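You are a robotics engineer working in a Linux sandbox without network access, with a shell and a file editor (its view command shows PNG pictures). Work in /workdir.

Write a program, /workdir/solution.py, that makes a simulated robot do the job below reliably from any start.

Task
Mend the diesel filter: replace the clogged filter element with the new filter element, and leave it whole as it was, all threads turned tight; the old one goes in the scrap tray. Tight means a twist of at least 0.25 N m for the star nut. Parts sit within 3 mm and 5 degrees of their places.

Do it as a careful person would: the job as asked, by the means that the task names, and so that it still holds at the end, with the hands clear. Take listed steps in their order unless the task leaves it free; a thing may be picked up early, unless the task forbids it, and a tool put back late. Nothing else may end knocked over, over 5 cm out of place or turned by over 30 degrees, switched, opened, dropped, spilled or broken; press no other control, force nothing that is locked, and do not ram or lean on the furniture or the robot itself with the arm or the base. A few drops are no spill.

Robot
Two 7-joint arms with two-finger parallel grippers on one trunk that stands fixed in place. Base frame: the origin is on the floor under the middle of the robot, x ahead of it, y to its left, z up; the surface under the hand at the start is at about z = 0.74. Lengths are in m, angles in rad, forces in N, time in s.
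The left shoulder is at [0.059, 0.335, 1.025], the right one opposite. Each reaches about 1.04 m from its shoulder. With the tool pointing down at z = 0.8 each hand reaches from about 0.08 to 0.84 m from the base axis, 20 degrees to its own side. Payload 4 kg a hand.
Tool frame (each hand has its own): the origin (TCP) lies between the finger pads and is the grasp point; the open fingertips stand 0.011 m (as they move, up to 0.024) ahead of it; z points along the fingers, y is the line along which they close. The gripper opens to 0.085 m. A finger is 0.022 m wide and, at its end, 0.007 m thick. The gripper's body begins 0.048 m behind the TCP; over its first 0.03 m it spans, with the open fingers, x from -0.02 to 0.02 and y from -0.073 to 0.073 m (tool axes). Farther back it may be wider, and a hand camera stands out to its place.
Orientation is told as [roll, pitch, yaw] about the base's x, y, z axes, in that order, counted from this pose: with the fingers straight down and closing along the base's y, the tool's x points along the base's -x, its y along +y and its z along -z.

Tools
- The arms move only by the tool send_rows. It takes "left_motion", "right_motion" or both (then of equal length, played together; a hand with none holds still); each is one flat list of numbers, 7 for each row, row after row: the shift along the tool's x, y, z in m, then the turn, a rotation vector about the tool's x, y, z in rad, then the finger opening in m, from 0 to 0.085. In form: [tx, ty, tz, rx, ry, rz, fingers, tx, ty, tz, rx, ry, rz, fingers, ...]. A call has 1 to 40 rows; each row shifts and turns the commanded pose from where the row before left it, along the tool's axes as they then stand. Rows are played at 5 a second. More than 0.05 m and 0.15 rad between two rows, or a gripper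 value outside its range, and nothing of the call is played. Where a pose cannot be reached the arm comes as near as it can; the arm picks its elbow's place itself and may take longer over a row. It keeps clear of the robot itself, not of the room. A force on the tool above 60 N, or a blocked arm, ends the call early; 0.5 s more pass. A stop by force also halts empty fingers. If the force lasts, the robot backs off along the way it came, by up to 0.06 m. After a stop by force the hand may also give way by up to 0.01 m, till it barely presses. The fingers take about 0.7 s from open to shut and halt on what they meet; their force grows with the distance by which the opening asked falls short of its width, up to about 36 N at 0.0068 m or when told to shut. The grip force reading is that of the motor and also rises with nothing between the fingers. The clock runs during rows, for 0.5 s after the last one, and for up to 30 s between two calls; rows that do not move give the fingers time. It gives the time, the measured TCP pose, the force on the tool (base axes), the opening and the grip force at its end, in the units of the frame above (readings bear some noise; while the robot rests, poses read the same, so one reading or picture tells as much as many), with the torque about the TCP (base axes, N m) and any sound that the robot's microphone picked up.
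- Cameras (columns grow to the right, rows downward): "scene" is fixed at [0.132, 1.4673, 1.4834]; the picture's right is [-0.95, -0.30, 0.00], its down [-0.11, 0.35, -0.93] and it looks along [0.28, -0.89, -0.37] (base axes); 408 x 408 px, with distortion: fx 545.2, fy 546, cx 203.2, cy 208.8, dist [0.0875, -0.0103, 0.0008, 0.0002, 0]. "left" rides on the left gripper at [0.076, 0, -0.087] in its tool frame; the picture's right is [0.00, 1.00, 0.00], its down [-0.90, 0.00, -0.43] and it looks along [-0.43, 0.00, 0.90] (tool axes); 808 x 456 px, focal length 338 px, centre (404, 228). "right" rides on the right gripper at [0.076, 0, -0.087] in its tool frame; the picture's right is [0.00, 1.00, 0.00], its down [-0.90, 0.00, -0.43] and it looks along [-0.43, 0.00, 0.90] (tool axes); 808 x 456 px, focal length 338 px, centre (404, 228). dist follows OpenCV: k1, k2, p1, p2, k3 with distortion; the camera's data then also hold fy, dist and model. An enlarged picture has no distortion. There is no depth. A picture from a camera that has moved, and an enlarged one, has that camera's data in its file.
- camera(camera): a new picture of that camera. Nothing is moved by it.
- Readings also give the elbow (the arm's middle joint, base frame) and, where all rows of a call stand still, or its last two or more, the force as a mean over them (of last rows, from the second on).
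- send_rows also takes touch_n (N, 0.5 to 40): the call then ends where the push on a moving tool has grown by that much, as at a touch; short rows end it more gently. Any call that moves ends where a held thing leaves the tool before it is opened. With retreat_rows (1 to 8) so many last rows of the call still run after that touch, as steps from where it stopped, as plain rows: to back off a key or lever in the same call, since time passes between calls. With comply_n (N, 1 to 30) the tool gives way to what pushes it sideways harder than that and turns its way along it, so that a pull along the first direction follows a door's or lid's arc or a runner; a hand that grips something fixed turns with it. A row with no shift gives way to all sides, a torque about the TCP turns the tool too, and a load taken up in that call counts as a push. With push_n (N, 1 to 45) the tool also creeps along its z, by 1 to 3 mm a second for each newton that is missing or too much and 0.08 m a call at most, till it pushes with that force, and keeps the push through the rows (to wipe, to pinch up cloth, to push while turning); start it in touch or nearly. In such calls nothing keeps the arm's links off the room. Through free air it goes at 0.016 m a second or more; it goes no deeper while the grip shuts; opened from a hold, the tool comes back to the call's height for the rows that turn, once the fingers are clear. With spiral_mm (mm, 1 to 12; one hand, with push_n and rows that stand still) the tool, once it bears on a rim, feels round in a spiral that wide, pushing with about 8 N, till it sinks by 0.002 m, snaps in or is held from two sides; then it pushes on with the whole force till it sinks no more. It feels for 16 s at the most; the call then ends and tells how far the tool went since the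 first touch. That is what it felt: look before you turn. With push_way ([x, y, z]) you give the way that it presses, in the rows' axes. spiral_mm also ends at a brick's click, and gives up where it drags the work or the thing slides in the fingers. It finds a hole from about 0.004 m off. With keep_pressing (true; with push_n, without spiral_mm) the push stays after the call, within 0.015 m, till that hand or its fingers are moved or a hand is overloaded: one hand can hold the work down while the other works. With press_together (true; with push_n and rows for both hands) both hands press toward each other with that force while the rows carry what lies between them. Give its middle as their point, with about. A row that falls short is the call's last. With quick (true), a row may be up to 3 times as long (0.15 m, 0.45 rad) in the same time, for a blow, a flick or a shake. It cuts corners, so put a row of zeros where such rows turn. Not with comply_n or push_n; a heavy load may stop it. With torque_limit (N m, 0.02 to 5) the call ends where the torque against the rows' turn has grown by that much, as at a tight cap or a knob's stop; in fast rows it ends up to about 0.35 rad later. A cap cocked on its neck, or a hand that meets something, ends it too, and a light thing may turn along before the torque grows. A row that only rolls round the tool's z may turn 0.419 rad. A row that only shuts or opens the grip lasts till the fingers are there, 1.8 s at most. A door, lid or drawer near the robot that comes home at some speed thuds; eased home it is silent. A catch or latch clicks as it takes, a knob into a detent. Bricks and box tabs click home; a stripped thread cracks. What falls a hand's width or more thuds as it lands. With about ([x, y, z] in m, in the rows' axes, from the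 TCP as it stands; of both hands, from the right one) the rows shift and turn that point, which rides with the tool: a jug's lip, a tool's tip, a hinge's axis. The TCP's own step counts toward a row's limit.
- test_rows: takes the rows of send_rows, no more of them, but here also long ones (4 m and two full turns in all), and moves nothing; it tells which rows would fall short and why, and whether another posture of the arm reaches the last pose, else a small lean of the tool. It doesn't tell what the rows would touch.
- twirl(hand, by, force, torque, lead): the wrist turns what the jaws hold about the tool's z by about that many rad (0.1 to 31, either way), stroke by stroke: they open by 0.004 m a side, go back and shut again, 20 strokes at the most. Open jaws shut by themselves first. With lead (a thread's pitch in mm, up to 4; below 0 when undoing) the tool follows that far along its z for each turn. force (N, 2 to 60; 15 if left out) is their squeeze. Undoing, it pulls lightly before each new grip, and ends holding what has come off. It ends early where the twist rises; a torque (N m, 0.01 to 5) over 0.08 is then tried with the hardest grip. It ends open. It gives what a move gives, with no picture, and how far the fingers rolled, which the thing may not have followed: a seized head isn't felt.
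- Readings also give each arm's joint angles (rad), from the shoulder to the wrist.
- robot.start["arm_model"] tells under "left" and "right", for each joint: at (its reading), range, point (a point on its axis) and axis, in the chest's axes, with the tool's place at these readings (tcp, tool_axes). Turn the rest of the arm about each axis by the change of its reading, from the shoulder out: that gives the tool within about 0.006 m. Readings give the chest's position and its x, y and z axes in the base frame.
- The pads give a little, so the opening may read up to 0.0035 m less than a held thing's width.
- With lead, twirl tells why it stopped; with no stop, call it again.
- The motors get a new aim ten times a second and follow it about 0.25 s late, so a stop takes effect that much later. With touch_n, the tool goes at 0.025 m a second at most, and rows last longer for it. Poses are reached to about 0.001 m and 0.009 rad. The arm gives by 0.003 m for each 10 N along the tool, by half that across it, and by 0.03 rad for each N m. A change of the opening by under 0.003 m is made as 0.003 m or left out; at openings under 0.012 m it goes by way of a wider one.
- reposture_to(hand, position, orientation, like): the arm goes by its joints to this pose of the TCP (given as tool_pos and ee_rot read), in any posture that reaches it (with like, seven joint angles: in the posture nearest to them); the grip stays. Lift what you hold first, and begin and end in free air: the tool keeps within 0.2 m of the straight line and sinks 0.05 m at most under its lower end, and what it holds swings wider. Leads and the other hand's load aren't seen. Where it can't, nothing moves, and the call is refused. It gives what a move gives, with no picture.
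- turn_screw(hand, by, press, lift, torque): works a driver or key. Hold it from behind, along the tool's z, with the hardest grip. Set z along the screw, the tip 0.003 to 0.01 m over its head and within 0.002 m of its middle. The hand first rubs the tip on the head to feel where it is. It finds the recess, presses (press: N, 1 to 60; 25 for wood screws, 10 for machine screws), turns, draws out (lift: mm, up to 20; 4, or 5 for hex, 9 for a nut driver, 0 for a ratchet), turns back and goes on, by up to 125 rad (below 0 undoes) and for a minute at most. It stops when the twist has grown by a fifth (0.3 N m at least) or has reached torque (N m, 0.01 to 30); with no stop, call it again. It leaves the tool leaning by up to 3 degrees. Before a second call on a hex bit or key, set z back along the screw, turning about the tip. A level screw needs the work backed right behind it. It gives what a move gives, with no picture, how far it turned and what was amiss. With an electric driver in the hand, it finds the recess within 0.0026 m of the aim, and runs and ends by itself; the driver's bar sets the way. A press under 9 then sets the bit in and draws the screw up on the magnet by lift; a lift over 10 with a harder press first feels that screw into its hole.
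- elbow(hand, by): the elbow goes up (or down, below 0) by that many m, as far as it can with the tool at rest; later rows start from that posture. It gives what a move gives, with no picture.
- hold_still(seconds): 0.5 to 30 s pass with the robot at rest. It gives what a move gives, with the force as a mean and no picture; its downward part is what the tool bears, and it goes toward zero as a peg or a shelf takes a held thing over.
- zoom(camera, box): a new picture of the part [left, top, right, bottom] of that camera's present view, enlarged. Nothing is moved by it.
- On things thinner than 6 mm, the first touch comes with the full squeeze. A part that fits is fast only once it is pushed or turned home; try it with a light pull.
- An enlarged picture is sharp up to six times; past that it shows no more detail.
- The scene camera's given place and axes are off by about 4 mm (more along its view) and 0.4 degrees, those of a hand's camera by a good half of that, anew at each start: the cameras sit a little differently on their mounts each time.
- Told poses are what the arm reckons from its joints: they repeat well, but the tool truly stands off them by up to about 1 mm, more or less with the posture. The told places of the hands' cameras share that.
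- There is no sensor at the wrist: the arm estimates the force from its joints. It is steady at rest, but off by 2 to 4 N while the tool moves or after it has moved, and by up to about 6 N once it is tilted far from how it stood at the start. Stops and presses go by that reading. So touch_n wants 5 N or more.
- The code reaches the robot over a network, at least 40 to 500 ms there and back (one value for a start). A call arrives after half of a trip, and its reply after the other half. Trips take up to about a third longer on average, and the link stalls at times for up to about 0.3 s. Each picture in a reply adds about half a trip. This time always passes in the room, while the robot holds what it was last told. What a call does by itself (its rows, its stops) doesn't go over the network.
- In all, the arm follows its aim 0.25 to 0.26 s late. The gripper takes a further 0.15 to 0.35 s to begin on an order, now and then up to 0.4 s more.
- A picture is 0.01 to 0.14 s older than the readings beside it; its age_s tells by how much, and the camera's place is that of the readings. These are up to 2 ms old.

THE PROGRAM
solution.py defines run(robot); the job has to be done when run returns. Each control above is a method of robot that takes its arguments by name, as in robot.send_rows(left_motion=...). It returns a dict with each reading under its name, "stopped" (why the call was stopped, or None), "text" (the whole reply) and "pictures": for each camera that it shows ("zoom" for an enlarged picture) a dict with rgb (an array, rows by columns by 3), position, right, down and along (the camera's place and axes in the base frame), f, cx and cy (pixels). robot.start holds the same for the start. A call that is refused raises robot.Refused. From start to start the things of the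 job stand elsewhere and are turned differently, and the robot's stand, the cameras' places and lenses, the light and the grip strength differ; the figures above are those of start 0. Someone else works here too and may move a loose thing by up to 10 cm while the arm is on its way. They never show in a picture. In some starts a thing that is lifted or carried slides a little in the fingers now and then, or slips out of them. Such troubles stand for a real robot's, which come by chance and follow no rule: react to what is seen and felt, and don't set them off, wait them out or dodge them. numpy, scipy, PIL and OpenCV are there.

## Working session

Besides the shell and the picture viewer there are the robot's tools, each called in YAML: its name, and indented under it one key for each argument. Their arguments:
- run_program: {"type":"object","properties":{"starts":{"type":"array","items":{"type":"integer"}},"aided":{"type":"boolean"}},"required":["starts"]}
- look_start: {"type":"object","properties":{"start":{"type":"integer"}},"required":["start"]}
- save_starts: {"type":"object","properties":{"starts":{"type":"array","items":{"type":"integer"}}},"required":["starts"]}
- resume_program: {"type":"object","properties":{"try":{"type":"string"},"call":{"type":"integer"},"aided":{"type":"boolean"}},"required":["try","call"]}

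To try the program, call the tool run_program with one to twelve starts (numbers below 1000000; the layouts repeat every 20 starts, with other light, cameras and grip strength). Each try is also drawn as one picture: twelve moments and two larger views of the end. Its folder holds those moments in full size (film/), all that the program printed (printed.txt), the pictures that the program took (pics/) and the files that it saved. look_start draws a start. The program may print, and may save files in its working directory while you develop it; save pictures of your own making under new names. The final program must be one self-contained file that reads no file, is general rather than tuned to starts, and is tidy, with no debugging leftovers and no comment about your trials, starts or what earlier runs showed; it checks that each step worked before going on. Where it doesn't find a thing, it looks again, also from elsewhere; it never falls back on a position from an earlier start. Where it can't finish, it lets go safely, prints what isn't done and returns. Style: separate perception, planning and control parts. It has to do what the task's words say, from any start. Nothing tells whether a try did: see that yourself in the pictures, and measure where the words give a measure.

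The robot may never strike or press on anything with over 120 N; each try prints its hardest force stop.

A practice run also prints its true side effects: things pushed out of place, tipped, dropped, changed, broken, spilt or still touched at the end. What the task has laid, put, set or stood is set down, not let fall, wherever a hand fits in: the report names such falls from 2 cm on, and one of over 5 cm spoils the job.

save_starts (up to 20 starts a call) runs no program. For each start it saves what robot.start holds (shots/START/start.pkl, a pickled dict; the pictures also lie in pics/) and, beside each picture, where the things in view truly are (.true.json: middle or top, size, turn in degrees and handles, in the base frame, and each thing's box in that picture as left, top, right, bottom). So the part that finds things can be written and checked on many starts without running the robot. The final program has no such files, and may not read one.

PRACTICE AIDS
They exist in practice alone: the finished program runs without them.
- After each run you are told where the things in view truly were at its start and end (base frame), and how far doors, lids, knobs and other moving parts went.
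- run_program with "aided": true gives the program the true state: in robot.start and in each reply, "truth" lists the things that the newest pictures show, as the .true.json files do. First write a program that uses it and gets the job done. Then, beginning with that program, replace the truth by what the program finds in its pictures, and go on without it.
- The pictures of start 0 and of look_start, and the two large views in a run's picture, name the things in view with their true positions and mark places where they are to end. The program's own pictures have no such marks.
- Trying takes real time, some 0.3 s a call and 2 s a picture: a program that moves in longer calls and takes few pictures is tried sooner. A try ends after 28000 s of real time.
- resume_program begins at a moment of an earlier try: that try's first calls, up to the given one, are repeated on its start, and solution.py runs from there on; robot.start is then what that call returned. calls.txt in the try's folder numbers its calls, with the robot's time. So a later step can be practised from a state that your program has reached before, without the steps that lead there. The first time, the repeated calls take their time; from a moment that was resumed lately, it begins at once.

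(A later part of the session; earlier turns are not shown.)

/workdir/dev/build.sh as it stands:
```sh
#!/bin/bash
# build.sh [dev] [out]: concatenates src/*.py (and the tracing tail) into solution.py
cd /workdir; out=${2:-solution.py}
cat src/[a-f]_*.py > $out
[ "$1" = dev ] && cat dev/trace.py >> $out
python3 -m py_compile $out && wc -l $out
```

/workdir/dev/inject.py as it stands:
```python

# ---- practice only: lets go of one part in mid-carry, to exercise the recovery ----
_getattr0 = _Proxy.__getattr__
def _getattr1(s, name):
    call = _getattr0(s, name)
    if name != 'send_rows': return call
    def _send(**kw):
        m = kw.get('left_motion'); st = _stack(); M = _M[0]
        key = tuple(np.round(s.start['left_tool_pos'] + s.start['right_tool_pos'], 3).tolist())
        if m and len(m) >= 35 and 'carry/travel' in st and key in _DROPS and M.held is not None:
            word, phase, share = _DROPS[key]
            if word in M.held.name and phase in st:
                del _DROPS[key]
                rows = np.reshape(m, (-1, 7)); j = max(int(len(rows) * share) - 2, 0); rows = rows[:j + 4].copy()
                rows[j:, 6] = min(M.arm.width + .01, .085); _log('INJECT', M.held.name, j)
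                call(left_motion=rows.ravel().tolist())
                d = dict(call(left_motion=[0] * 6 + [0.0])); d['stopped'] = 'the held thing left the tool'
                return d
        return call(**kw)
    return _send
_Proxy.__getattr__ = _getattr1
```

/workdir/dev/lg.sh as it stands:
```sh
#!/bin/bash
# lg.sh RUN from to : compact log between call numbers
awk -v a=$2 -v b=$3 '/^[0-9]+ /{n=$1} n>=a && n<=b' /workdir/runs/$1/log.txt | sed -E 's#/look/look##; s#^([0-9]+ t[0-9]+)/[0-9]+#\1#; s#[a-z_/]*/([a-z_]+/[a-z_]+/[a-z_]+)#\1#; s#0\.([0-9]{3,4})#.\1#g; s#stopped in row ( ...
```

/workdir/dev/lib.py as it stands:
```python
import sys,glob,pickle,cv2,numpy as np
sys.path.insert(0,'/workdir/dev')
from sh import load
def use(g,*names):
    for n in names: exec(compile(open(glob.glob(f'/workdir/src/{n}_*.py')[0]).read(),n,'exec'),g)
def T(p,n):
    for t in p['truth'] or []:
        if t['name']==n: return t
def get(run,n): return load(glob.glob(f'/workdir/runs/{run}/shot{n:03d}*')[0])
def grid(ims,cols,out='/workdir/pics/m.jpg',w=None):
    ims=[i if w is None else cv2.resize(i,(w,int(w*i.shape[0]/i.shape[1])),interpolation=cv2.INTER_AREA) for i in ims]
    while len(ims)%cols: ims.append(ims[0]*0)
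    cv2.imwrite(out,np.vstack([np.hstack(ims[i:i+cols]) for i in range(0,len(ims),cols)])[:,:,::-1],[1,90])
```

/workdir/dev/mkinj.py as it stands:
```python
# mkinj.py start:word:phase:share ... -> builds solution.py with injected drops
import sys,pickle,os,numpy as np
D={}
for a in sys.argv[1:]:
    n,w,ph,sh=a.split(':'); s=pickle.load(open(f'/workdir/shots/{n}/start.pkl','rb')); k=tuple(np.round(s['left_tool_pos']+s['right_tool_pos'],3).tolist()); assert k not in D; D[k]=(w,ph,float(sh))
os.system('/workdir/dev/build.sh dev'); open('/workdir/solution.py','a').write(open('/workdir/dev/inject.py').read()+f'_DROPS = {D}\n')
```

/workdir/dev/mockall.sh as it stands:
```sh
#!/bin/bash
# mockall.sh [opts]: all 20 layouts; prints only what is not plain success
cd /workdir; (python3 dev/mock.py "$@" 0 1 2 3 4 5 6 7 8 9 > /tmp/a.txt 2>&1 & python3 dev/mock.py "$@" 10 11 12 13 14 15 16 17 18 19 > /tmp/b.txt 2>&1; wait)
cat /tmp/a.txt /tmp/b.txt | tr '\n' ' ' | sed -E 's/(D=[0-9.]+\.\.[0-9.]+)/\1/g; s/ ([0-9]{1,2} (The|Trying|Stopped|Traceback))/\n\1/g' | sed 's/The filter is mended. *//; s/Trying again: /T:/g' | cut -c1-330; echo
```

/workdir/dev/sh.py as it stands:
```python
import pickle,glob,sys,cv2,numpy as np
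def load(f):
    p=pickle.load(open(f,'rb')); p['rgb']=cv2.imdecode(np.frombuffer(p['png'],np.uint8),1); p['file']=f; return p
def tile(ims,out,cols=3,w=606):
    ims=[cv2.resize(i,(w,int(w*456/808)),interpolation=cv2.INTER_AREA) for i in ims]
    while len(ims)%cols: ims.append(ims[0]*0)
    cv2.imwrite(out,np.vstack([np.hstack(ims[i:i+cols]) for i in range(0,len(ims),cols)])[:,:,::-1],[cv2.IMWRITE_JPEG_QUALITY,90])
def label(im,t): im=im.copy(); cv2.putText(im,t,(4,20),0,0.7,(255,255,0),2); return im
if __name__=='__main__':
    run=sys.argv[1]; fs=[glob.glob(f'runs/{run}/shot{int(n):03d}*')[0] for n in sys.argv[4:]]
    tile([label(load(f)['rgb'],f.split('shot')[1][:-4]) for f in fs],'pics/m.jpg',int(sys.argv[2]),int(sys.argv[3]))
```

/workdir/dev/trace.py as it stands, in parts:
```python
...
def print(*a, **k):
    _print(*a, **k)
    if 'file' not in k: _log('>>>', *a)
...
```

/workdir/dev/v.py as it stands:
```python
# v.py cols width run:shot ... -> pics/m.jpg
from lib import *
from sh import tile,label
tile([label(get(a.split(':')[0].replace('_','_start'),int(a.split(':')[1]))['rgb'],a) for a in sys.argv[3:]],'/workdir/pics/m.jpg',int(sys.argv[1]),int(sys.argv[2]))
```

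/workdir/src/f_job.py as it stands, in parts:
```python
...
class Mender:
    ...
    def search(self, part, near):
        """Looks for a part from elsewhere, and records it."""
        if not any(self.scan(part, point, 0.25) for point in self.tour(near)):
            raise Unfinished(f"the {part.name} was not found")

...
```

```bash
cd /workdir; dev/mockall.sh slip=0.1 mover=0.01 seed=5 | sed 's/T:a part slipped out of the fingers\./s/g' | cut -c1-170; python3 dev/mkinj.py 72:new:stud:0.85 73:clogged:scrap:0.3 77:dome:stud:0.75 79:plate:park:0.6 40:dome:park:0.4 41:new:stud:0.4 42:clogged:scrap:0.4 43:plate:stud:0.5 45:nut:stud:0.5 46:dome:stud:0.4 48:new:stud:0.55 51:nut:park:0.3
```

```text
0 s s ok=True twist=0.78 sim=611 calls=[296, 82] cpu=19 D=0.425..0.715
1 s ok=True twist=0.66 sim=576 calls=[268, 72] cpu=12 D=0.437..0.713
2 s ok=True twist=0.66 sim=579 calls=[270, 73] cpu=10 D=0.428..0.713 slip pressure plate fell 0.059
3 ok=True twist=0.50 sim=544 calls=[248, 66] cpu=11 D=0.418..0.713
4 s s s s ok=True twist=0.50 sim=676 calls=[331, 94] cpu=13 D=0.466..0.723 slip pressure plate fell 0.059
5 s ok=True twist=0.55 sim=574 calls=[269, 75] cpu=10 D=0.390..0.713 slip dome fell 0.020
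6 s ok=True twist=0.61 sim=578 calls=[266, 72] cpu=12 D=0.445..0.714 slip star nut fell 0.061
7 ok=True twist=0.61 sim=542 calls=[252, 69] cpu=12 D=0.432..0.715
8 s s ok=True twist=0.66 sim=609 calls=[297, 82] cpu=14 D=0.420..0.684 slip dome fell 0.026 slip dome fell 0.056
9 s ok=True twist=0.61 sim=596 calls=[287, 75] cpu=14 D=0.459..0.715
10 ok=True twist=0.50 sim=551 calls=[257, 70] cpu=12 D=0.458..0.715 hand near new element take_off/park/set_down/lower_to/feel hand near new element take_off/park/carry/t
11 ok=True twist=0.61 sim=548 calls=[248, 66] cpu=15 D=0.471..0.715
12 s ok=True twist=0.66 sim=574 calls=[269, 73] cpu=12 D=0.461..0.723
13 ok=True twist=0.55 sim=552 calls=[256, 67] cpu=14 D=0.504..0.715
14 s ok=True twist=0.50 sim=568 calls=[271, 75] cpu=17 D=0.512..0.715 hand near new element take_off/park/set_down/lower_to/feel hand near new element take_off/park/carry
15 s ok=True twist=0.66 sim=565 calls=[267, 72] cpu=12 D=0.430..0.713
16 ok=True twist=0.50 sim=544 calls=[250, 69] cpu=11 D=0.486..0.715
17 s ok=True twist=0.61 sim=569 calls=[270, 75] cpu=13 D=0.362..0.684 slip dome fell 0.030
18 s ok=True twist=0.55 sim=587 calls=[284, 76] cpu=14 D=0.398..0.715 slip new element fell 0.060
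19 ok=True twist=0.61 sim=546 calls=[252, 69] cpu=15 D=0.445..0.713 

2047 solution.py
```

run_program:
  starts: [72,73,77,79,40,41,42,43,45,46,48,51]
  aided: true

```text
start 72: the program ran to its end; ended at 626 s after 298 calls; force stops 0; side effects: none; picture: runs/037_start72/film.png
truly, at the start (base frame, m): new filter element middle [0.64, 0.31, 0.792], turned 180.0 degrees; filter dome middle [0.635, 0.02, 0.863], turned -90.0 degrees; star nut middle [0.635, 0.019, 0.918], turned -90.0 degrees; filter scrap top [0.635, -0.245, 0.756], turned -90.0 degrees
truly, at the end (base frame, m): filter dome middle [0.635, 0.018, 0.863], turned -93.0 degrees; star nut middle [0.635, 0.019, 0.918], turned 39.0 degrees; clogged filter element middle [0.624, -0.236, 0.796], turned -107.0 degrees; filter scrap top [0.635, -0.246, 0.756], turned -90.0 degrees; diesel filter bowl middle [0.635, 0.019, 0.834], turned -90.0 degrees; scrap tray middle [0.635, -0.246, 0.767], turned -90.0 degrees; filter job board middle [0.705, 0.019, 0.746], turned -90.0 degrees
Trying again: a part slipped out of the fingers.
The filter is mended.

start 73: the program ran to its end; ended at 624 s after 272 calls; force stops 0; side effects: none; picture: runs/037_start73/film.png
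truly, at the start (base frame, m): new filter element middle [0.501, 0.063, 0.792], turned -48.0 degrees; filter dome middle [0.535, -0.08, 0.863], turned -90.0 degrees; star nut middle [0.535, -0.08, 0.918], turned -90.0 degrees; filter scrap top [0.535, -0.345, 0.756], turned -90.0 degrees; diesel filter bowl middle [0.535, -0.08, 0.834], turned -90.0 degrees; scrap tray middle [0.535, -0.345, 0.767], turned -90.0 degrees; filter job board middle [0.605, -0.08, 0.746], turned -90.0 degrees
truly, at the end (base frame, m): filter dome middle [0.536, -0.08, 0.863], turned -88.0 degrees; star nut middle [0.537, -0.079, 0.918], turned 27.0 degrees; clogged filter element middle [0.54, -0.335, 0.796], turned -107.0 degrees; filter scrap top [0.535, -0.345, 0.756], turned -90.0 degrees; diesel filter bowl middle [0.536, -0.079, 0.834], turned -90.0 degrees; scrap tray middle [0.535, -0.345, 0.767], turned -90.0 degrees; filter job board middle [0.605, -0.08, 0.746], turned -90.0 degrees
Trying again: a part slipped out of the fingers.
The filter is mended.

start 77: the program ran to its end; ended at 713 s after 316 calls; force stops 0; side effects: none; picture: runs/037_start77/film.png
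truly, at the start (base frame, m): new filter element middle [0.473, 0.338, 0.792], turned -75.0 degrees; filter dome middle [0.535, 0.07, 0.863], turned -90.0 degrees; star nut middle [0.535, 0.069, 0.918], turned -90.0 degrees; filter scrap top [0.535, -0.195, 0.756], turned -90.0 degrees; diesel filter bowl middle [0.535, 0.07, 0.834], turned -90.0 degrees; scrap tray middle [0.535, -0.195, 0.767], turned -90.0 degrees; filter job board middle [0.605, 0.07, 0.746], turned -90.0 degrees
truly, at the end (base frame, m): filter dome middle [0.536, 0.069, 0.863], turned 90.0 degrees; star nut middle [0.536, 0.069, 0.918], turned 8.0 degrees; clogged filter element middle [0.543, -0.18, 0.796], turned -102.0 degrees; filter scrap top [0.535, -0.202, 0.756], turned -91.0 degrees; scrap tray middle [0.535, -0.202, 0.767], turned -91.0 degrees; diesel filter bowl middle [0.536, 0.069, 0.834], turned -90.0 degrees; filter job board middle [0.605, 0.07, 0.746], turned -90.0 degrees
Trying again: a part slipped out of the fingers.
The filter is mended.

start 79: the program ran to its end; ended at 489 s after 237 calls; force stops 0; side effects: none; picture: runs/037_start79/film.png
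truly, at the start (base frame, m): new filter element middle [0.472, 0.217, 0.792], turned 71.0 degrees; filter dome middle [0.535, 0.02, 0.863], turned -90.0 degrees; star nut middle [0.535, 0.019, 0.918], turned -90.0 degrees; filter scrap top [0.535, -0.245, 0.756], turned -90.0 degrees
truly, at the end (base frame, m): new filter element middle [0.536, 0.02, 0.818], turned 53.0 degrees; pressure plate middle [0.535, 0.021, 0.864], turned -91.0 degrees; filter spring middle [0.398, 0.08, 0.753], turned 81.0 degrees; filter dome middle [0.374, 0.02, 0.782], turned -101.0 degrees; star nut middle [0.584, 0.202, 0.764], turned 73.0 degrees; clogged filter element middle [0.528, -0.236, 0.796], turned -107.0 degrees; filter scrap top [0.535, -0.245, 0.756], turned -90.0 degrees; diesel filter bowl middle [0.535, 0.02, 0.834], turned -90.0 degrees; filter job board middle [0.605, 0.02, 0.746], turned -90.0 degrees
Trying again: a part slipped out of the fingers.
Trying again: the spring isn't between the fingers.
Trying again: the spring isn't between the fingers.
Trying again: the spring isn't between the fingers.
Trying again: the spring isn't between the fingers.
Trying again: the spring isn't between the fingers.
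Stopped: the spring isn't between the fingers. Not done: see that the spring sits on the pressure plate; fit the dome; screw the star nut tight; check that the clogged element is still in the tray.

start 40: the program ran to its end; ended at 729 s after 306 calls; force stops 0; side effects: none; picture: runs/037_start40/film.png
truly, at the start (base frame, m): new filter element middle [0.512, 0.211, 0.792], turned 2.0 degrees; filter dome middle [0.585, 0.07, 0.863], turned -90.0 degrees; star nut middle [0.585, 0.069, 0.918], turned -90.0 degrees; filter scrap top [0.585, -0.195, 0.756], turned -90.0 degrees; scrap tray middle [0.585, -0.195, 0.767], turned -90.0 degrees; diesel filter bowl middle [0.585, 0.07, 0.834], turned -90.0 degrees; filter job board middle [0.655, 0.07, 0.746], turned -90.0 degrees
truly, at the end (base frame, m): filter dome middle [0.586, 0.07, 0.863], turned 31.0 degrees; star nut middle [0.585, 0.07, 0.918], turned -135.0 degrees; clogged filter element middle [0.577, -0.182, 0.796], turned -100.0 degrees; filter scrap top [0.585, -0.201, 0.756], turned -90.0 degrees; scrap tray middle [0.585, -0.201, 0.767], turned -90.0 degrees; diesel filter bowl middle [0.586, 0.07, 0.834], turned -90.0 degrees; filter job board middle [0.655, 0.07, 0.746], turned -90.0 degrees
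Trying again: a part slipped out of the fingers.
The filter is mended.

start 41: the program ran to its end; ended at 602 s after 296 calls; force stops 0; side effects: none; picture: runs/037_start41/film.png
truly, at the start (base frame, m): new filter element middle [0.476, 0.278, 0.792], turned -151.0 degrees; filter dome middle [0.535, 0.02, 0.863], turned -90.0 degrees; star nut middle [0.535, 0.02, 0.918], turned -90.0 degrees; filter scrap top [0.535, -0.245, 0.756], turned -90.0 degrees; diesel filter bowl middle [0.535, 0.02, 0.834], turned -90.0 degrees
truly, at the end (base frame, m): filter dome middle [0.535, 0.02, 0.863], turned -90.0 degrees; star nut middle [0.536, 0.02, 0.918], turned 2.0 degrees; clogged filter element middle [0.528, -0.237, 0.796], turned -107.0 degrees; filter scrap top [0.535, -0.245, 0.756], turned -90.0 degrees; scrap tray middle [0.535, -0.245, 0.767], turned -90.0 degrees; diesel filter bowl middle [0.535, 0.02, 0.834], turned -90.0 degrees; filter job board middle [0.605, 0.02, 0.746], turned -90.0 degrees
Trying again: a part slipped out of the fingers.
The filter is mended.

start 42: the program ran to its end; ended at 722 s after 281 calls; force stops 0; side effects: none; picture: runs/037_start42/film.png
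truly, at the start (base frame, m): new filter element middle [0.466, 0.283, 0.792], turned -145.0 degrees; filter dome middle [0.535, 0.02, 0.863], turned -90.0 degrees; star nut middle [0.535, 0.019, 0.918], turned -90.0 degrees; filter scrap top [0.535, -0.245, 0.756], turned -90.0 degrees; diesel filter bowl middle [0.535, 0.02, 0.834], turned -90.0 degrees; scrap tray middle [0.535, -0.245, 0.767], turned -90.0 degrees; filter job board middle [0.605, 0.02, 0.746], turned -90.0 degrees
truly, at the end (base frame, m): filter dome middle [0.534, 0.019, 0.863], turned -90.0 degrees; star nut middle [0.535, 0.02, 0.918], turned 72.0 degrees; clogged filter element middle [0.538, -0.237, 0.796], turned -149.0 degrees; filter scrap top [0.535, -0.245, 0.756], turned -90.0 degrees; scrap tray middle [0.535, -0.245, 0.767], turned -90.0 degrees; diesel filter bowl middle [0.535, 0.019, 0.834], turned -90.0 degrees; filter job board middle [0.605, 0.02, 0.746], turned -90.0 degrees
Trying again: a part slipped out of the fingers.
Trying again: the star nut isn't between the fingers.
The filter is mended.

start 43: the program ran to its end; ended at 413 s after 171 calls; force stops 0; side effects: filter new on the floor; picture: runs/037_start43/film.png
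truly, at the start (base frame, m): new filter element middle [0.45, 0.252, 0.792], turned -79.0 degrees; filter dome middle [0.535, 0.02, 0.863], turned -90.0 degrees; star nut middle [0.535, 0.02, 0.918], turned -90.0 degrees; filter scrap top [0.535, -0.245, 0.756], turned -90.0 degrees
truly, at the end (base frame, m): pressure plate middle [0.627, 0.289, 0.758], turned -57.0 degrees; filter spring middle [0.627, 0.29, 0.769], turned -57.0 degrees; filter dome middle [0.375, 0.02, 0.782], turned -101.0 degrees; star nut middle [0.566, 0.212, 0.767], turned 65.0 degrees; clogged filter element middle [0.528, -0.236, 0.796], turned -107.0 degrees; filter scrap top [0.535, -0.245, 0.756], turned -90.0 degrees; diesel filter bowl middle [0.535, 0.02, 0.834], turned -90.0 degrees
Trying again: a part slipped out of the fingers.
Stopped: the new element was not found. Not done: fit the new element; fit the pressure plate; see that the spring sits on the pressure plate; fit the dome; screw the star nut tight; check that the clogged element is still in the tray.

start 45: the program ran to its end; ended at 794 s after 322 calls; force stops 0; side effects: none; picture: runs/037_start45/film.png
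truly, at the start (base frame, m): new filter element middle [0.449, 0.24, 0.792], turned -158.0 degrees; filter dome middle [0.535, 0.02, 0.863], turned -90.0 degrees; star nut middle [0.535, 0.02, 0.918], turned -90.0 degrees; filter scrap top [0.535, -0.245, 0.756], turned -90.0 degrees; scrap tray middle [0.535, -0.245, 0.767], turned -90.0 degrees; diesel filter bowl middle [0.535, 0.02, 0.834], turned -90.0 degrees; filter job board middle [0.605, 0.02, 0.746], turned -90.0 degrees
truly, at the end (base frame, m): filter dome middle [0.533, 0.021, 0.863], turned -91.0 degrees; star nut middle [0.533, 0.02, 0.918], turned -75.0 degrees; clogged filter element middle [0.529, -0.236, 0.796], turned -107.0 degrees; filter scrap top [0.535, -0.245, 0.756], turned -90.0 degrees; scrap tray middle [0.535, -0.245, 0.767], turned -90.0 degrees; diesel filter bowl middle [0.533, 0.021, 0.834], turned -91.0 degrees; filter job board middle [0.605, 0.02, 0.746], turned -90.0 degrees
Trying again: a part slipped out of the fingers.
The filter is mended.

start 46: the program ran to its end; ended at 732 s after 303 calls; force stops 0; side effects: none; picture: runs/037_start46/film.png
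truly, at the start (base frame, m): new filter element middle [0.494, 0.304, 0.792], turned -121.0 degrees; filter dome middle [0.535, 0.02, 0.863], turned -90.0 degrees; star nut middle [0.535, 0.019, 0.918], turned -90.0 degrees; filter scrap top [0.535, -0.245, 0.756], turned -90.0 degrees; diesel filter bowl middle [0.535, 0.02, 0.834], turned -90.0 degrees; filter job board middle [0.605, 0.02, 0.746], turned -90.0 degrees
truly, at the end (base frame, m): filter dome middle [0.536, 0.019, 0.863], turned 95.0 degrees; star nut middle [0.537, 0.019, 0.918], turned -37.0 degrees; clogged filter element middle [0.527, -0.236, 0.796], turned -107.0 degrees; filter scrap top [0.536, -0.245, 0.756], turned -90.0 degrees; scrap tray middle [0.536, -0.245, 0.767], turned -90.0 degrees; diesel filter bowl middle [0.536, 0.019, 0.834], turned -90.0 degrees; filter job board middle [0.606, 0.02, 0.746], turned -90.0 degrees
Trying again: a part slipped out of the fingers.
The filter is mended.

start 48: the program ran to its end; ended at 579 s after 284 calls; force stops 0; side effects: none; picture: runs/037_start48/film.png
truly, at the start (base frame, m): new filter element middle [0.515, 0.293, 0.792], turned -23.0 degrees; filter dome middle [0.535, 0.07, 0.863], turned -90.0 degrees; star nut middle [0.535, 0.07, 0.918], turned -90.0 degrees; filter scrap top [0.535, -0.195, 0.756], turned -90.0 degrees
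truly, at the end (base frame, m): filter dome middle [0.535, 0.071, 0.863], turned -95.0 degrees; star nut middle [0.536, 0.071, 0.918], turned 6.0 degrees; clogged filter element middle [0.508, -0.162, 0.796], turned -41.0 degrees; filter scrap top [0.541, -0.194, 0.756], turned -90.0 degrees; scrap tray middle [0.541, -0.194, 0.767], turned -90.0 degrees; diesel filter bowl middle [0.535, 0.071, 0.834], turned -90.0 degrees; filter job board middle [0.605, 0.07, 0.746], turned -90.0 degrees
Trying again: the fingers met something on the way to the new element.
Trying again: a part slipped out of the fingers.
The filter is mended.

start 51: the program ran to its end; ended at 660 s after 266 calls; force stops 0; side effects: none; picture: runs/037_start51/film.png
truly, at the start (base frame, m): new filter element middle [0.569, 0.234, 0.792], turned 87.0 degrees; filter dome middle [0.635, 0.07, 0.863], turned -90.0 degrees; star nut middle [0.635, 0.07, 0.918], turned -90.0 degrees; filter scrap top [0.635, -0.195, 0.756], turned -90.0 degrees; scrap tray middle [0.635, -0.195, 0.767], turned -90.0 degrees
truly, at the end (base frame, m): filter dome middle [0.634, 0.07, 0.863], turned -87.0 degrees; star nut middle [0.634, 0.071, 0.918], turned 45.0 degrees; clogged filter element middle [0.627, -0.19, 0.796], turned -107.0 degrees; filter scrap top [0.635, -0.195, 0.756], turned -90.0 degrees; scrap tray middle [0.635, -0.195, 0.767], turned -90.0 degrees; diesel filter bowl middle [0.634, 0.071, 0.834], turned -90.0 degrees; filter job board middle [0.705, 0.07, 0.746], turned -90.0 degrees
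Trying again: a part slipped out of the fingers.
The filter is mended.
```

```bash
cd /workdir; python3 - <<'E'
import glob,re,numpy as np
for f in sorted(glob.glob('runs/0[23]*/log.txt')):
    T={}; last={}; slip=False; cur=''; since={}
    L=open(f).read().split('\n')
    for i,l in enumerate(L):
        if re.match(r'\d+ ',l): cur=l
        if 'slipped' in l or 'INJECT' in l: slip=True
        if slip: break
        m=re.match(r' +T (\D+) (-?\d\S*) (\S+) (\S+) (\S+) (\S+)$',l)
        if m and m[1] not in('spring','board'):
            v=np.array([float(x) for x in m.groups()[1:]]); o=T.get(m[1])
            if o is not None and o[2]<.76 and v[2]<.76 and np.hypot(*(v-o)[:2])>.015:
                print(f[5:-8],m[1],(v-o)[:2].round(3),'seen at',' '.join(cur.split()[:4]).replace('/look','')[-70:])
            T[m[1]]=v
E
```

```text
020_start18 pressure plate [-0.058 -0.047] seen at 97 camera #34 approach/stand_up/regroup/search/scan
021_start18 pressure plate [-0.051 -0.055] seen at 62 camera #20 approach/stand_up/regroup/search/scan
023_start36 dome [-0.066  0.006] seen at 169 zoom #48 put_on/start_on_stud/pick/grasp/glance
023_start39 star nut [0.012 0.076] seen at 213 zoom #71 fasten/start_on_stud/pick/grasp/glance
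027_start29 dome [-0.053  0.027] seen at 170 zoom #48 put_on/start_on_stud/pick/grasp/glance
031_start74 new element [-0.019  0.074] seen at 126 zoom #34 put_on/start_on_stud/pick/grasp/glance
034_start52 new element [ 0.056 -0.065] seen at 124 zoom #34 put_on/start_on_stud/pick/grasp/glance
034_start58 dome [-0.028  0.083] seen at 170 zoom #48 put_on/start_on_stud/pick/grasp/glance
035_start53 new element [0.064 0.   ] seen at 126 zoom #34 put_on/start_on_stud/pick/grasp/glance
037_start48 new element [0.01  0.062] seen at 131 zoom #36 put_on/start_on_stud/sight_stud/sight_filter
```

```bash
cd /workdir
dev/lg.sh 037_start79 186 215 150 | grep -E "camera|zoom|T spring|locate spring|travel|>>>|feel" | cut -c1-150 | head -40; echo; dev/lg.sh 037_start43 120 132 170 | cut -c1-170; echo; dev/lg.sh 037_start48 119 132 170 | cut -c1-170
```

```text
187 zoom #57 hover_over/sight/glance
  locate spring 0.2s .3977 .0804 .7429 yaw -0.0 lean 0.0 moved -0.3 -0.5 0.5 m 21 err -0.3 0.4 2.9
188 t399 grasp/travel/move 6  p .3985 .0801 .8596 r 1.300 F -0.8 -0.9 -0.1 Mz -0.07 w .0452 j7 1.401 j13 0.9 0.3
189 t404 lower_round/lower_to/feel 21 {'touch_n': 6.0} p .3986 .0808 .7764 r 1.300 F -0.5 0.5 1.3 Mz -0.06 w .0452 j7 1.463 j13 0.8 0.2
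190 zoom #58 pick/grasp/glance
  locate spring 0.3s NONE near .3977 .0804 .7429 
>>> Trying again: the spring isn't between the fingers.
194 t412 sight_stud/travel/move 8  p .5361 .0209 .9651 r 1.356 F -0.9 0.2 3.2 Mz 0.01 w .0851 j7 1.367 j13 0.8 0.4
195 zoom #59 start_on_stud/sight_stud/sight_filter
196 t415 hover_over/travel/move 8  p .3981 .0806 .9749 r 1.293 F -0.7 -0.3 0.4 Mz -0.07 w .0851 j7 1.342 j13 0.9 0.4
198 zoom #60 hover_over/sight/glance
  locate spring 0.1s .3979 .0808 .7424 yaw -0.0 lean 0.0 moved 0.1 0.5 -0.5 m 22 err -0.1 0.8 2.4
199 t418 grasp/travel/move 6  p .3983 .0816 .8596 r 1.293 F -0.3 0.2 1.7 Mz -0.04 w .0452 j7 1.421 j13 0.9 0.3
200 t423 lower_round/lower_to/feel 21 {'touch_n': 6.0} p .3981 .0809 .7763 r 1.295 F -0.6 0.4 2.7 Mz -0.05 w .0452 j7 1.466 j13 0.8 0.2
201 zoom #61 pick/grasp/glance
  locate spring 0.3s NONE near .3979 .0808 .7424 
>>> Trying again: the spring isn't between the fingers.
205 t432 sight_stud/travel/move 8  p .5359 .0209 .9646 r 1.358 F -0.5 -0.6 2.6 Mz -0.17 w .0851 j7 1.365 j13 0.8 0.4
206 zoom #62 start_on_stud/sight_stud/sight_filter
207 t435 hover_over/travel/move 8  p .3980 .0814 .9744 r 1.295 F -0.5 -1.3 -0.3 Mz -0.11 w .0851 j7 1.34 j13 0.9 0.4
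209 zoom #63 hover_over/sight/glance
  locate spring 0.1s .3978 .0808 .7422 yaw -0.0 lean 0.0 moved -0.1 -0.1 -0.2 m 14 err -0.2 0.8 2.2
210 t438 grasp/travel/move 6  p .3980 .0815 .8599 r 1.297 F -1.0 0.1 2.3 Mz -0.09 w .0452 j7 1.417 j13 0.9 0.3
211 t443 lower_round/lower_to/feel 21 {'touch_n': 6.0} p .3985 .0810 .7758 r 1.297 F -1.0 1.1 3.5 Mz -0.08 w .0452 j7 1.485 j13 0.8 0.2
212 zoom #64 pick/grasp/glance
  locate spring 0.3s NONE near .3978 .0808 .7422 
>>> Trying again: the spring isn't between the fingers.

120 t283 sight_stud/travel/move 30  p .5351 .0212 1.0169 r 2.564 F 1.1 0.2 0.0 Mz -0.11 w .078 j7 .197 j13 0.8 0.5
121 zoom #32 start_on_stud/sight_stud/sight_filter
  locate filter bowl 0.4s .5362 .0211 .7528 yaw -0.2 lean 0.0 moved 0.1 0.2 0.8 m 178 err 1.2 1.1 0.8
122 t287 hover_over/travel/move 10  p .4487 .2526 .9748 r 2.936 F 0.4 -0.9 0.1 Mz 0.02 w .078 j7 .246 j13 0.7 0.7
123 zoom #33 hover_over/sight/glance
  locate new element 0.1s .4512 .2529 .7523 yaw -0.0 lean 0.0 moved 0.5 0.9 0.0 m 90 err 1.2 0.9 0.3
124 t289 grasp/travel/move 6  p .4499 .2529 .8668 r 2.934 F -0.5 -0.8 1.0 Mz 0.05 w .078 j7 .389 j13 0.6 0.6
125 t292 lower_round/lower_to/feel 8 {'touch_n': 6.0} p .4491 .2530 .8372 r 2.934 F 0.8 -0.3 0.9 Mz 0.01 w .078 j7 .429 j13 0.6 0.6
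126 zoom #34 pick/grasp/glance
  locate new element 0.1s .4504 .2530 .7519 yaw -0.0 lean 0.0 moved -0.8 0.2 -0.4 m 90 err 0.4 1.0 -0.1
127 t293 pick/grasp/move 2  p .4483 .2527 .8364 r 2.934 F 0.6 -0.4 0.6 Mz -0.02 w .078 j7 .429 j13 0.6 0.6
128 t295 grasp/shut_on/set_fingers 1  p .4483 .2528 .8365 r 2.934 F 0.7 -0.6 0.6 Mz -0.04 w .0559 j7 .431 j13 0.6 0.6
129 t297 start_on_stud/pick/move 4  p .4487 .2524 .8571 r 2.934 F 0.8 -0.4 -1.6 Mz 0.04 w .0559 j7 .398 j13 0.6 0.6
130 t300 carry/travel/move 12  p .5093 .0880 1.0163 r 2.667 F 0.5 -0.1 0.7 Mz 0.02 w 0.0 j7 .204 j13 0.8 0.6 heard: thud STOP10 the held thing left the tool
>>> Trying again: a part slipped out of the fingers.
131 t301 regroup/set_fingers 1  p .5095 .0881 1.0164 r 2.669 F 0.2 -0.1 -0.8 Mz 0.05 w .0848 j7 .204 j13 0.8 0.6
132 t303 regroup/wait hold_still {'seconds': 1.0} p .5095 .0881 1.0164 r 2.669 F 0.3 -0.1 -0.9 Mz 0.04 w .0848 j7 .204 j13 0.8 0.6 heard: thud, thud

119 zoom #33 is_scrapped/sight/scan
  locate clogged element 0.4s .5077 -.1606 .7550 yaw -0.0 lean 0.0 moved -0.2 0.1 3.0 m 68 err -0.3 1.4 -1.0
  locate clogged element 0.0s .5075 -.1605 .7551 yaw -0.0 lean 0.0 moved -0.4 0.1 0.5 m 71 err -0.5 1.5 -0.9
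120 t271 sight_stud/travel/move 31  p .5349 .0706 1.0183 r 2.632 F 0.5 -1.3 -0.2 Mz 0.11 w .0781 j7 .314 j13 0.9 0.8
121 zoom #34 start_on_stud/sight_stud/sight_filter
  locate filter bowl 0.3s .5341 .0718 .7525 yaw 0.0 lean 0.0 moved -0.1 0.3 0.5 m 177 err -0.9 1.8 0.5
122 t274 hover_over/travel/move 9  p .5140 .2940 .9761 r 3.051 F -0.9 -1.1 -1.1 Mz 0.03 w .0781 j7 .417 j13 0.7 0.9
123 zoom #35 hover_over/sight/glance
  locate new element 0.1s .5140 .2946 .7516 yaw -0.0 lean 0.0 moved 0.9 0.1 -0.6 m 79 err -1.0 1.6 -0.4
124 t276 grasp/travel/move 6  p .5145 .2938 .8686 r 3.049 F -0.4 -2.2 -1.1 Mz -0.03 w .0781 j7 .532 j13 0.6 0.8
125 t278 lower_round/lower_to/feel 8 {'touch_n': 6.0} p .5144 .2948 .8453 r 3.051 F 0.4 -2.0 1.4 Mz 0.09 w .0784 j7 .557 j13 0.6 0.8 STOP8 touch
126 t280 lower_round/lower_to/feel 3 {'touch_n': 6.0} p .5149 .2944 .8453 r 3.051 F 0.3 -0.6 0.8 Mz 0.07 w .0781 j7 .553 j13 0.6 0.8 STOP3 touch
>>> Trying again: the fingers met something on the way to the new element.
127 t281 regroup/set_fingers 1  p .5146 .2946 .8442 r 3.051 F 0.6 0.3 -1.0 Mz 0.12 w .0853 j7 .557 j13 0.6 0.8
128 t282 regroup/wait hold_still {'seconds': 1.0} p .5147 .2946 .8443 r 3.049 F 0.5 0.4 -0.8 Mz 0.12 w .0853 j7 .557 j13 0.6 0.8
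129 t284 regroup/rise_to/move 6  p .5145 .2948 .9700 r 3.051 F 1.3 -0.4 -0.1 Mz 0.03 w .0853 j7 .417 j13 0.7 0.9
130 t287 sight_stud/travel/move 12  p .5343 .0727 1.0175 r 1.635 F -0.1 0.6 -1.0 Mz 0.05 w .0853 j7 1.218 j13 0.8 0.5
131 zoom #36 start_on_stud/sight_stud/sight_filter
  T new element .525 .355 .752 -25.0 0
  locate filter bowl 0.4s .5341 .0718 .7524 yaw 0.1 lean 0.0 moved 0.0 -0.0 0.4 m 176 err -0.9 1.8 0.4
132 t290 hover_over/travel/move 9  p .5138 .2952 .9747 r 2.051 F -0.1 -0.6 -1.4 Mz 0.0 w .0853 j7 1.29 j13 0.5 0.6
```

```bash
cd /workdir; dev/lg.sh 037_start48 110 119 190 | grep -v "locate clogged element 0" | cut -c1-190; ls runs/037_start48 | grep -v shot; python3 dev/v.py 3 500 037_48:30 037_48:31 037_48:32 037_79:57 037_79:58 037_79:61
```

```text
110 t247 carry/travel/move 12  p .5239 -.1837 .8765 r .002 -.560 -.335 F 1.0 -2.3 -1.7 Mz 0.27 w .0561 j7 2.281 j13 1.1 0.3
111 zoom #29 scrap/sight/glance
  T clogged element .525 -.184 0.8 -109.0 0
  locate scrap tray 0.6s .5342 -.1932 .7515 yaw -0.0 lean 0.0 moved 0.5 -0.7 -0.8 m 36 err -0.8 1.8 -4.5
112 zoom #30 set_down/sight_held/look
  locate_held clogged element 0.4s .5245 -.1828 .8002 yaw -18.7 lean 0.3 moved -0.6 1.2 0.5 m 77 err -0.5 1.2 0.2
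113 t249 carry/travel/move 2  p .5255 -.1852 .8754 r .002 -.560 -.335 F 0.8 -1.7 -0.9 Mz 0.15 w .0561 j7 2.283 j13 1.1 0.3
114 t253 set_down/lower_to/feel 15 {'touch_n': 6.0} p .5259 -.1849 .8320 r .000 -.560 -.335 F 0.2 -2.9 -0.8 Mz 0.25 w .0561 j7 2.231 j13 1.1 0.3 STOP14 touch
115 t254 set_down/release/set_fingers 1  p .5262 -.1848 .8320 r .000 -.560 -.335 F 0.5 -2.2 -0.6 Mz 0.21 w .0784 j7 2.232 j13 1.1 0.3
116 t255 scrap/set_down/move 4  p .4953 -.1748 .8828 r .001 -.557 -.337 F 0.0 -3.0 -1.6 Mz 0.21 w .0781 j7 2.218 j13 1.2 0.3
117 zoom #31 is_scrapped/sight/glance
  T clogged element .508 -.162 .756 -41.0 0
  T scrap tray .541 -.195 .756 -90.0 0
118 camera #32 is_scrapped/sight/scan
119 zoom #33 is_scrapped/sight/scan
calls.txt
film
film.png
log.txt
pics
printed.txt
solution.py
```

View /workdir/pics/m.jpg

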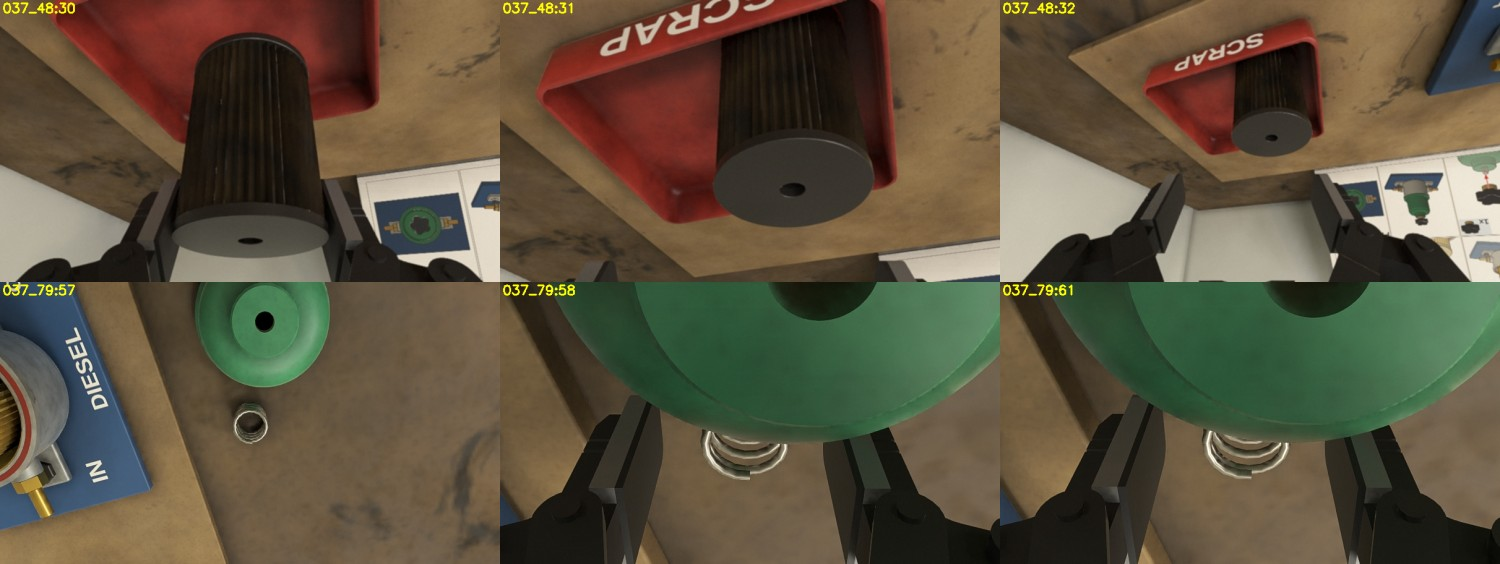

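```bash
cd /workdir; python3 - <<'E'
import glob,re,numpy as np,collections
S=collections.defaultdict(list); N=collections.Counter(); OUT=collections.defaultdict(list)
for f in sorted(glob.glob('runs/0[23]*/log.txt')):
    if int(f[5:8])<22: continue
    L=open(f).read().split('\n'); cur=''; w=None; inj=False
    for i,l in enumerate(L):
        if re.match(r'\d+ ',l): cur=l
        m=re.match(r' +locate_held (\D+) \S+ .*lean (\S+) moved (\S+) (\S+) (\S+)',l)
        if m:
            k=m[1]+(' body' if m[1]=='dome' and int(f[5:8])>=34 else ''); N[k]+=1
            if float(m[5])<-2.6: S[k].append(round(-float(m[5]),1))
        if 'left the tool' in l and 'stopped in row' in l:
            OUT[w if w!='67' else 'dome body'].append(f[5:8]+'_'+f[14:-8]+':'+l.split()[2].split('/')[-3][:8]+'/'+re.search(r'row (\d+)',l)[1]+'of'+l.split()[3])
        m=re.search(r' w (0\.\d+) ',l)
        if m and 'shut_on' in l: w=str(round(float(m[1])*1000)); w={'55':'56','66':'67','68':'67','39':'40','46':'47','48':'47','30':'31','32':'31'}.get(w,w); w=w+('old' if w=='56' and 'scrap' in l else '')
for k in N: print(k,N[k],sorted(S[k]))
for k,v in OUT.items(): print(k,len(v),*v)
E
```

```text
star nut 224 [13.0]
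dome 155 []
pressure plate 244 [2.7, 3.2, 4.2, 4.7, 5.0, 6.6]
clogged element 122 []
new element 122 [2.7]
spring 19 [6.7, 8.9, 9.7, 10.5, 10.6, 11.7, 12.5]
dome body 80 [6.5]
31 7 023_35:carry/6of10 031_46:carry/7of10 031_77:start_on/4of4 033_5001:carry/5of10 033_5002:carry/4of10 033_5003:carry/8of11 033_5005:carry/3of10
56 5 027_47:lower_to/8of40 028_65:carry/10of12 030_77:carry/4of13 035_53:carry/4of10 037_43:carry/10of12
56old 3 028_62:carry/3of12 028_71:pick/9of30 035_62:pick/23of34
42 2 030_75:stand_up/32of32 031_75:stand_up/28of37
47 3 031_75:carry/5of11 032_46:carry/5of9 032_55:carry/12of13
41 2 031_75:stand_up/5of36 032_46:stand_up/24of24
40 2 032_46:carry/10of10 032_53:carry/8of10
dome body 1 036_53:stand_up/4of27
```

```bash
cd /workdir; grep -H "locate_held.*NONE" runs/0[23]*/log.txt | sed -E 's#runs/##; s#_start#_#; s#/log.txt: +locate_held##; s# [0-9.]+s NONE.*##' | sort | uniq -c | tr '\n' ';'; echo; python3 - <<'E'
# true slide = change of (tcp z - true foot z) between the grasp and the held picture, aided runs only
import glob,re,numpy as np,collections
S=collections.defaultdict(list); N=collections.Counter()
GH={'star nut':30,'pressure plate':23,'clogged element':77,'new element':85,'dome':None}
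for f in sorted(glob.glob('/workdir/runs/0[23]*/log.txt')):
    r=f.split('/')[3]
    if int(r[:3])<22 or r[:3]=='033': continue
    T={}; z=None; g=None
    for l in open(f):
        m=re.match(r' +T (\D+) (-?\d\S*) (\S+) (\S+) (\S+) (\S+)$',l)
        if m: T[m[1]]=[float(x) for x in m.groups()[1:]]
        m=re.match(r'\d+ t\S+ (\S+) .* p \S+ \S+ (\S+) r',l)
        if m:
            z=float(m[2])
            if 'shut_on' in m[1]: g=(z,{k:v[2] for k,v in T.items()})
        m=re.match(r' +locate_held (\D+) \d',l)
        if m and m[1] in GH and m[1] in T and g and m[1] in g[1]:
            k=m[1]+(' body' if m[1]=='dome' and int(r[:3])>=34 else ''); N[k]+=1
            d=((z-T[m[1]][2])-(g[0]-g[1][m[1]]))*1e3
            if abs(d)>2.6 or T[m[1]][4]>2: S[k].append(f'{r[1:3]}_{r[9:]}:{d:.0f}/t{T[m[1]][4]:.0f}')
for k in N: print(k,N[k],*S[k])
E
```

```text
      1 023_37 star nut;      1 027_53 clogged element;
star nut 202 27_47:-4/t0 28_71:-3/t0 36_53:-5/t1 36_77:-3/t0
dome 131
pressure plate 220 23_33:5/t0 32_53:3/t1 32_54:2/t4 35_53:7/t0 37_51:3/t5
clogged element 111 27_53:7/t1 31_40:1/t179 35_55:3/t3 36_73:-0/t180
new element 110 23_37:5/t0 35_65:-1/t180 37_41:0/t180 37_72:-12/t179
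dome body 80 34_75:7/t0 35_69:3/t4
```

```bash
cd /workdir; ls; cat dev/build.sh; wc -l src/*; grep -n "def grasp" -A70 src/f_job.py
```

```text
__pycache__
data
dev
pics
runs
shots
solution.py
src
start0
tab.py
#!/bin/bash
# build.sh [dev] [out]: concatenates src/*.py (and the tracing tail) into solution.py
cd /workdir; out=${2:-solution.py}
cat src/[a-f]_*.py > $out
[ "$1" = dev ] && cat dev/trace.py >> $out
python3 -m py_compile $out && wc -l $out
  102 src/a_geometry.py
  265 src/b_models.py
  393 src/c_perception.py
  385 src/d_planning.py
  178 src/e_control.py
  648 src/f_job.py
 1971 total
296:    def grasp(self, part, wanted_turn):
297-        """Lowers the open fingers round the part, centres them by a last look and shuts them."""
298-        turn = self.approach(part, wanted_turn)
299-        tool = grasp_pose(part, self.scene.places[part], turn)
300-        self.arm.travel(tool.at_height(np.clip(tool.p[2] + 30 * MM, 0.86, self.arm.aim.p[2])), self.safe_height, 0.025)
301-        self.lower_round(part, tool)
302-        pose = self.glance(part, 8 * MM)
303-        if pose is None:
304-            raise Setback(f"the {part.name} isn't between the fingers")
305-        self.arm.move(grasp_pose(part, pose, self.arm.turn))
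306-        self.shut_on(part)
307-        self.held, self.in_hand = part, pose_in_hand(part, pose, self.arm.pose)
308-
309-    def shut_on(self, part):
310-        self.arm.set_fingers(0.0)
311-        if not self.grips(part):
312-            raise Setback(f"the fingers didn't get hold of the {part.name}")
313-
314-    def pick(self, part, wanted_turn):
315-        """Takes the part from wherever it is, and lifts it clear."""
316-        if self.held is part:
317-            return
318-        self.park()
319-        if part is NUT and part in self.scene.mounted:
320-            self.unscrew()
321-        else:
322-            self.grasp(part, wanted_turn)
323-        on_stud = part in self.scene.mounted
324-        self.scene.remove(part)
325-        if on_stud:
326-            self.draw_off_stud()
327-        else:
328-            self.arm.move(self.arm.aim.shifted(20 * MM * UP), step=0.01)
329-        if not self.grips(part):
330-            raise Setback(f"the {part.name} didn't come up with the hand")
331-
332-    def draw_off_stud(self):
333-        clear = self.arm.aim.at_height(self.safe_height)
334-        for _ in range(3):
335-            if not self.arm.feel(clear, 2 * TOUCH, step=5 * MM):
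336-                return
337-        self.scene.record(self.held, self.arm.pose @ self.in_hand)
338-        raise Setback(f"the {self.held.name} stuck on the stud")
339-
340-    def release(self):
341-        self.arm.set_fingers(open_width(self.held))
342-        self.held = None
343-
344-    def carry(self, foot, turn):
345-        """Brings the held part, upright, to where its foot is at this point."""
346-        self.arm.travel(carrying_pose(self.held, self.in_hand, foot, turn), self.safe_height, CARRY_STEP)
347-
348-    def set_down(self, spot, turn):
349-        """From just above the spot, stands the held part on it. Tells whether the way was free."""
350-        part = self.held
351-        self.sight_held()
352-        self.carry(at_height(spot, self.foot[2]), turn)
353-        if not self.lower_to(carrying_pose(part, self.in_hand, spot - 15 * MM * UP, turn), 21 * MM):
354-            return False
355-        self.scene.record(part, Pose.upright(self.foot, (self.arm.pose @ self.in_hand).yaw))
356-        self.release()
357-        self.arm.move(drawn_back(self.arm.aim), step=0.02)
358-        return True
359-
360-    def free_spots(self, part):
361-        for overview in self.overviews():
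362-            spots = parking_spots(self.scene, part, overview)
363-            if spots:
364-                return spots
365-        raise Unfinished(f"no free place was seen for the {part.name}")
366-
```

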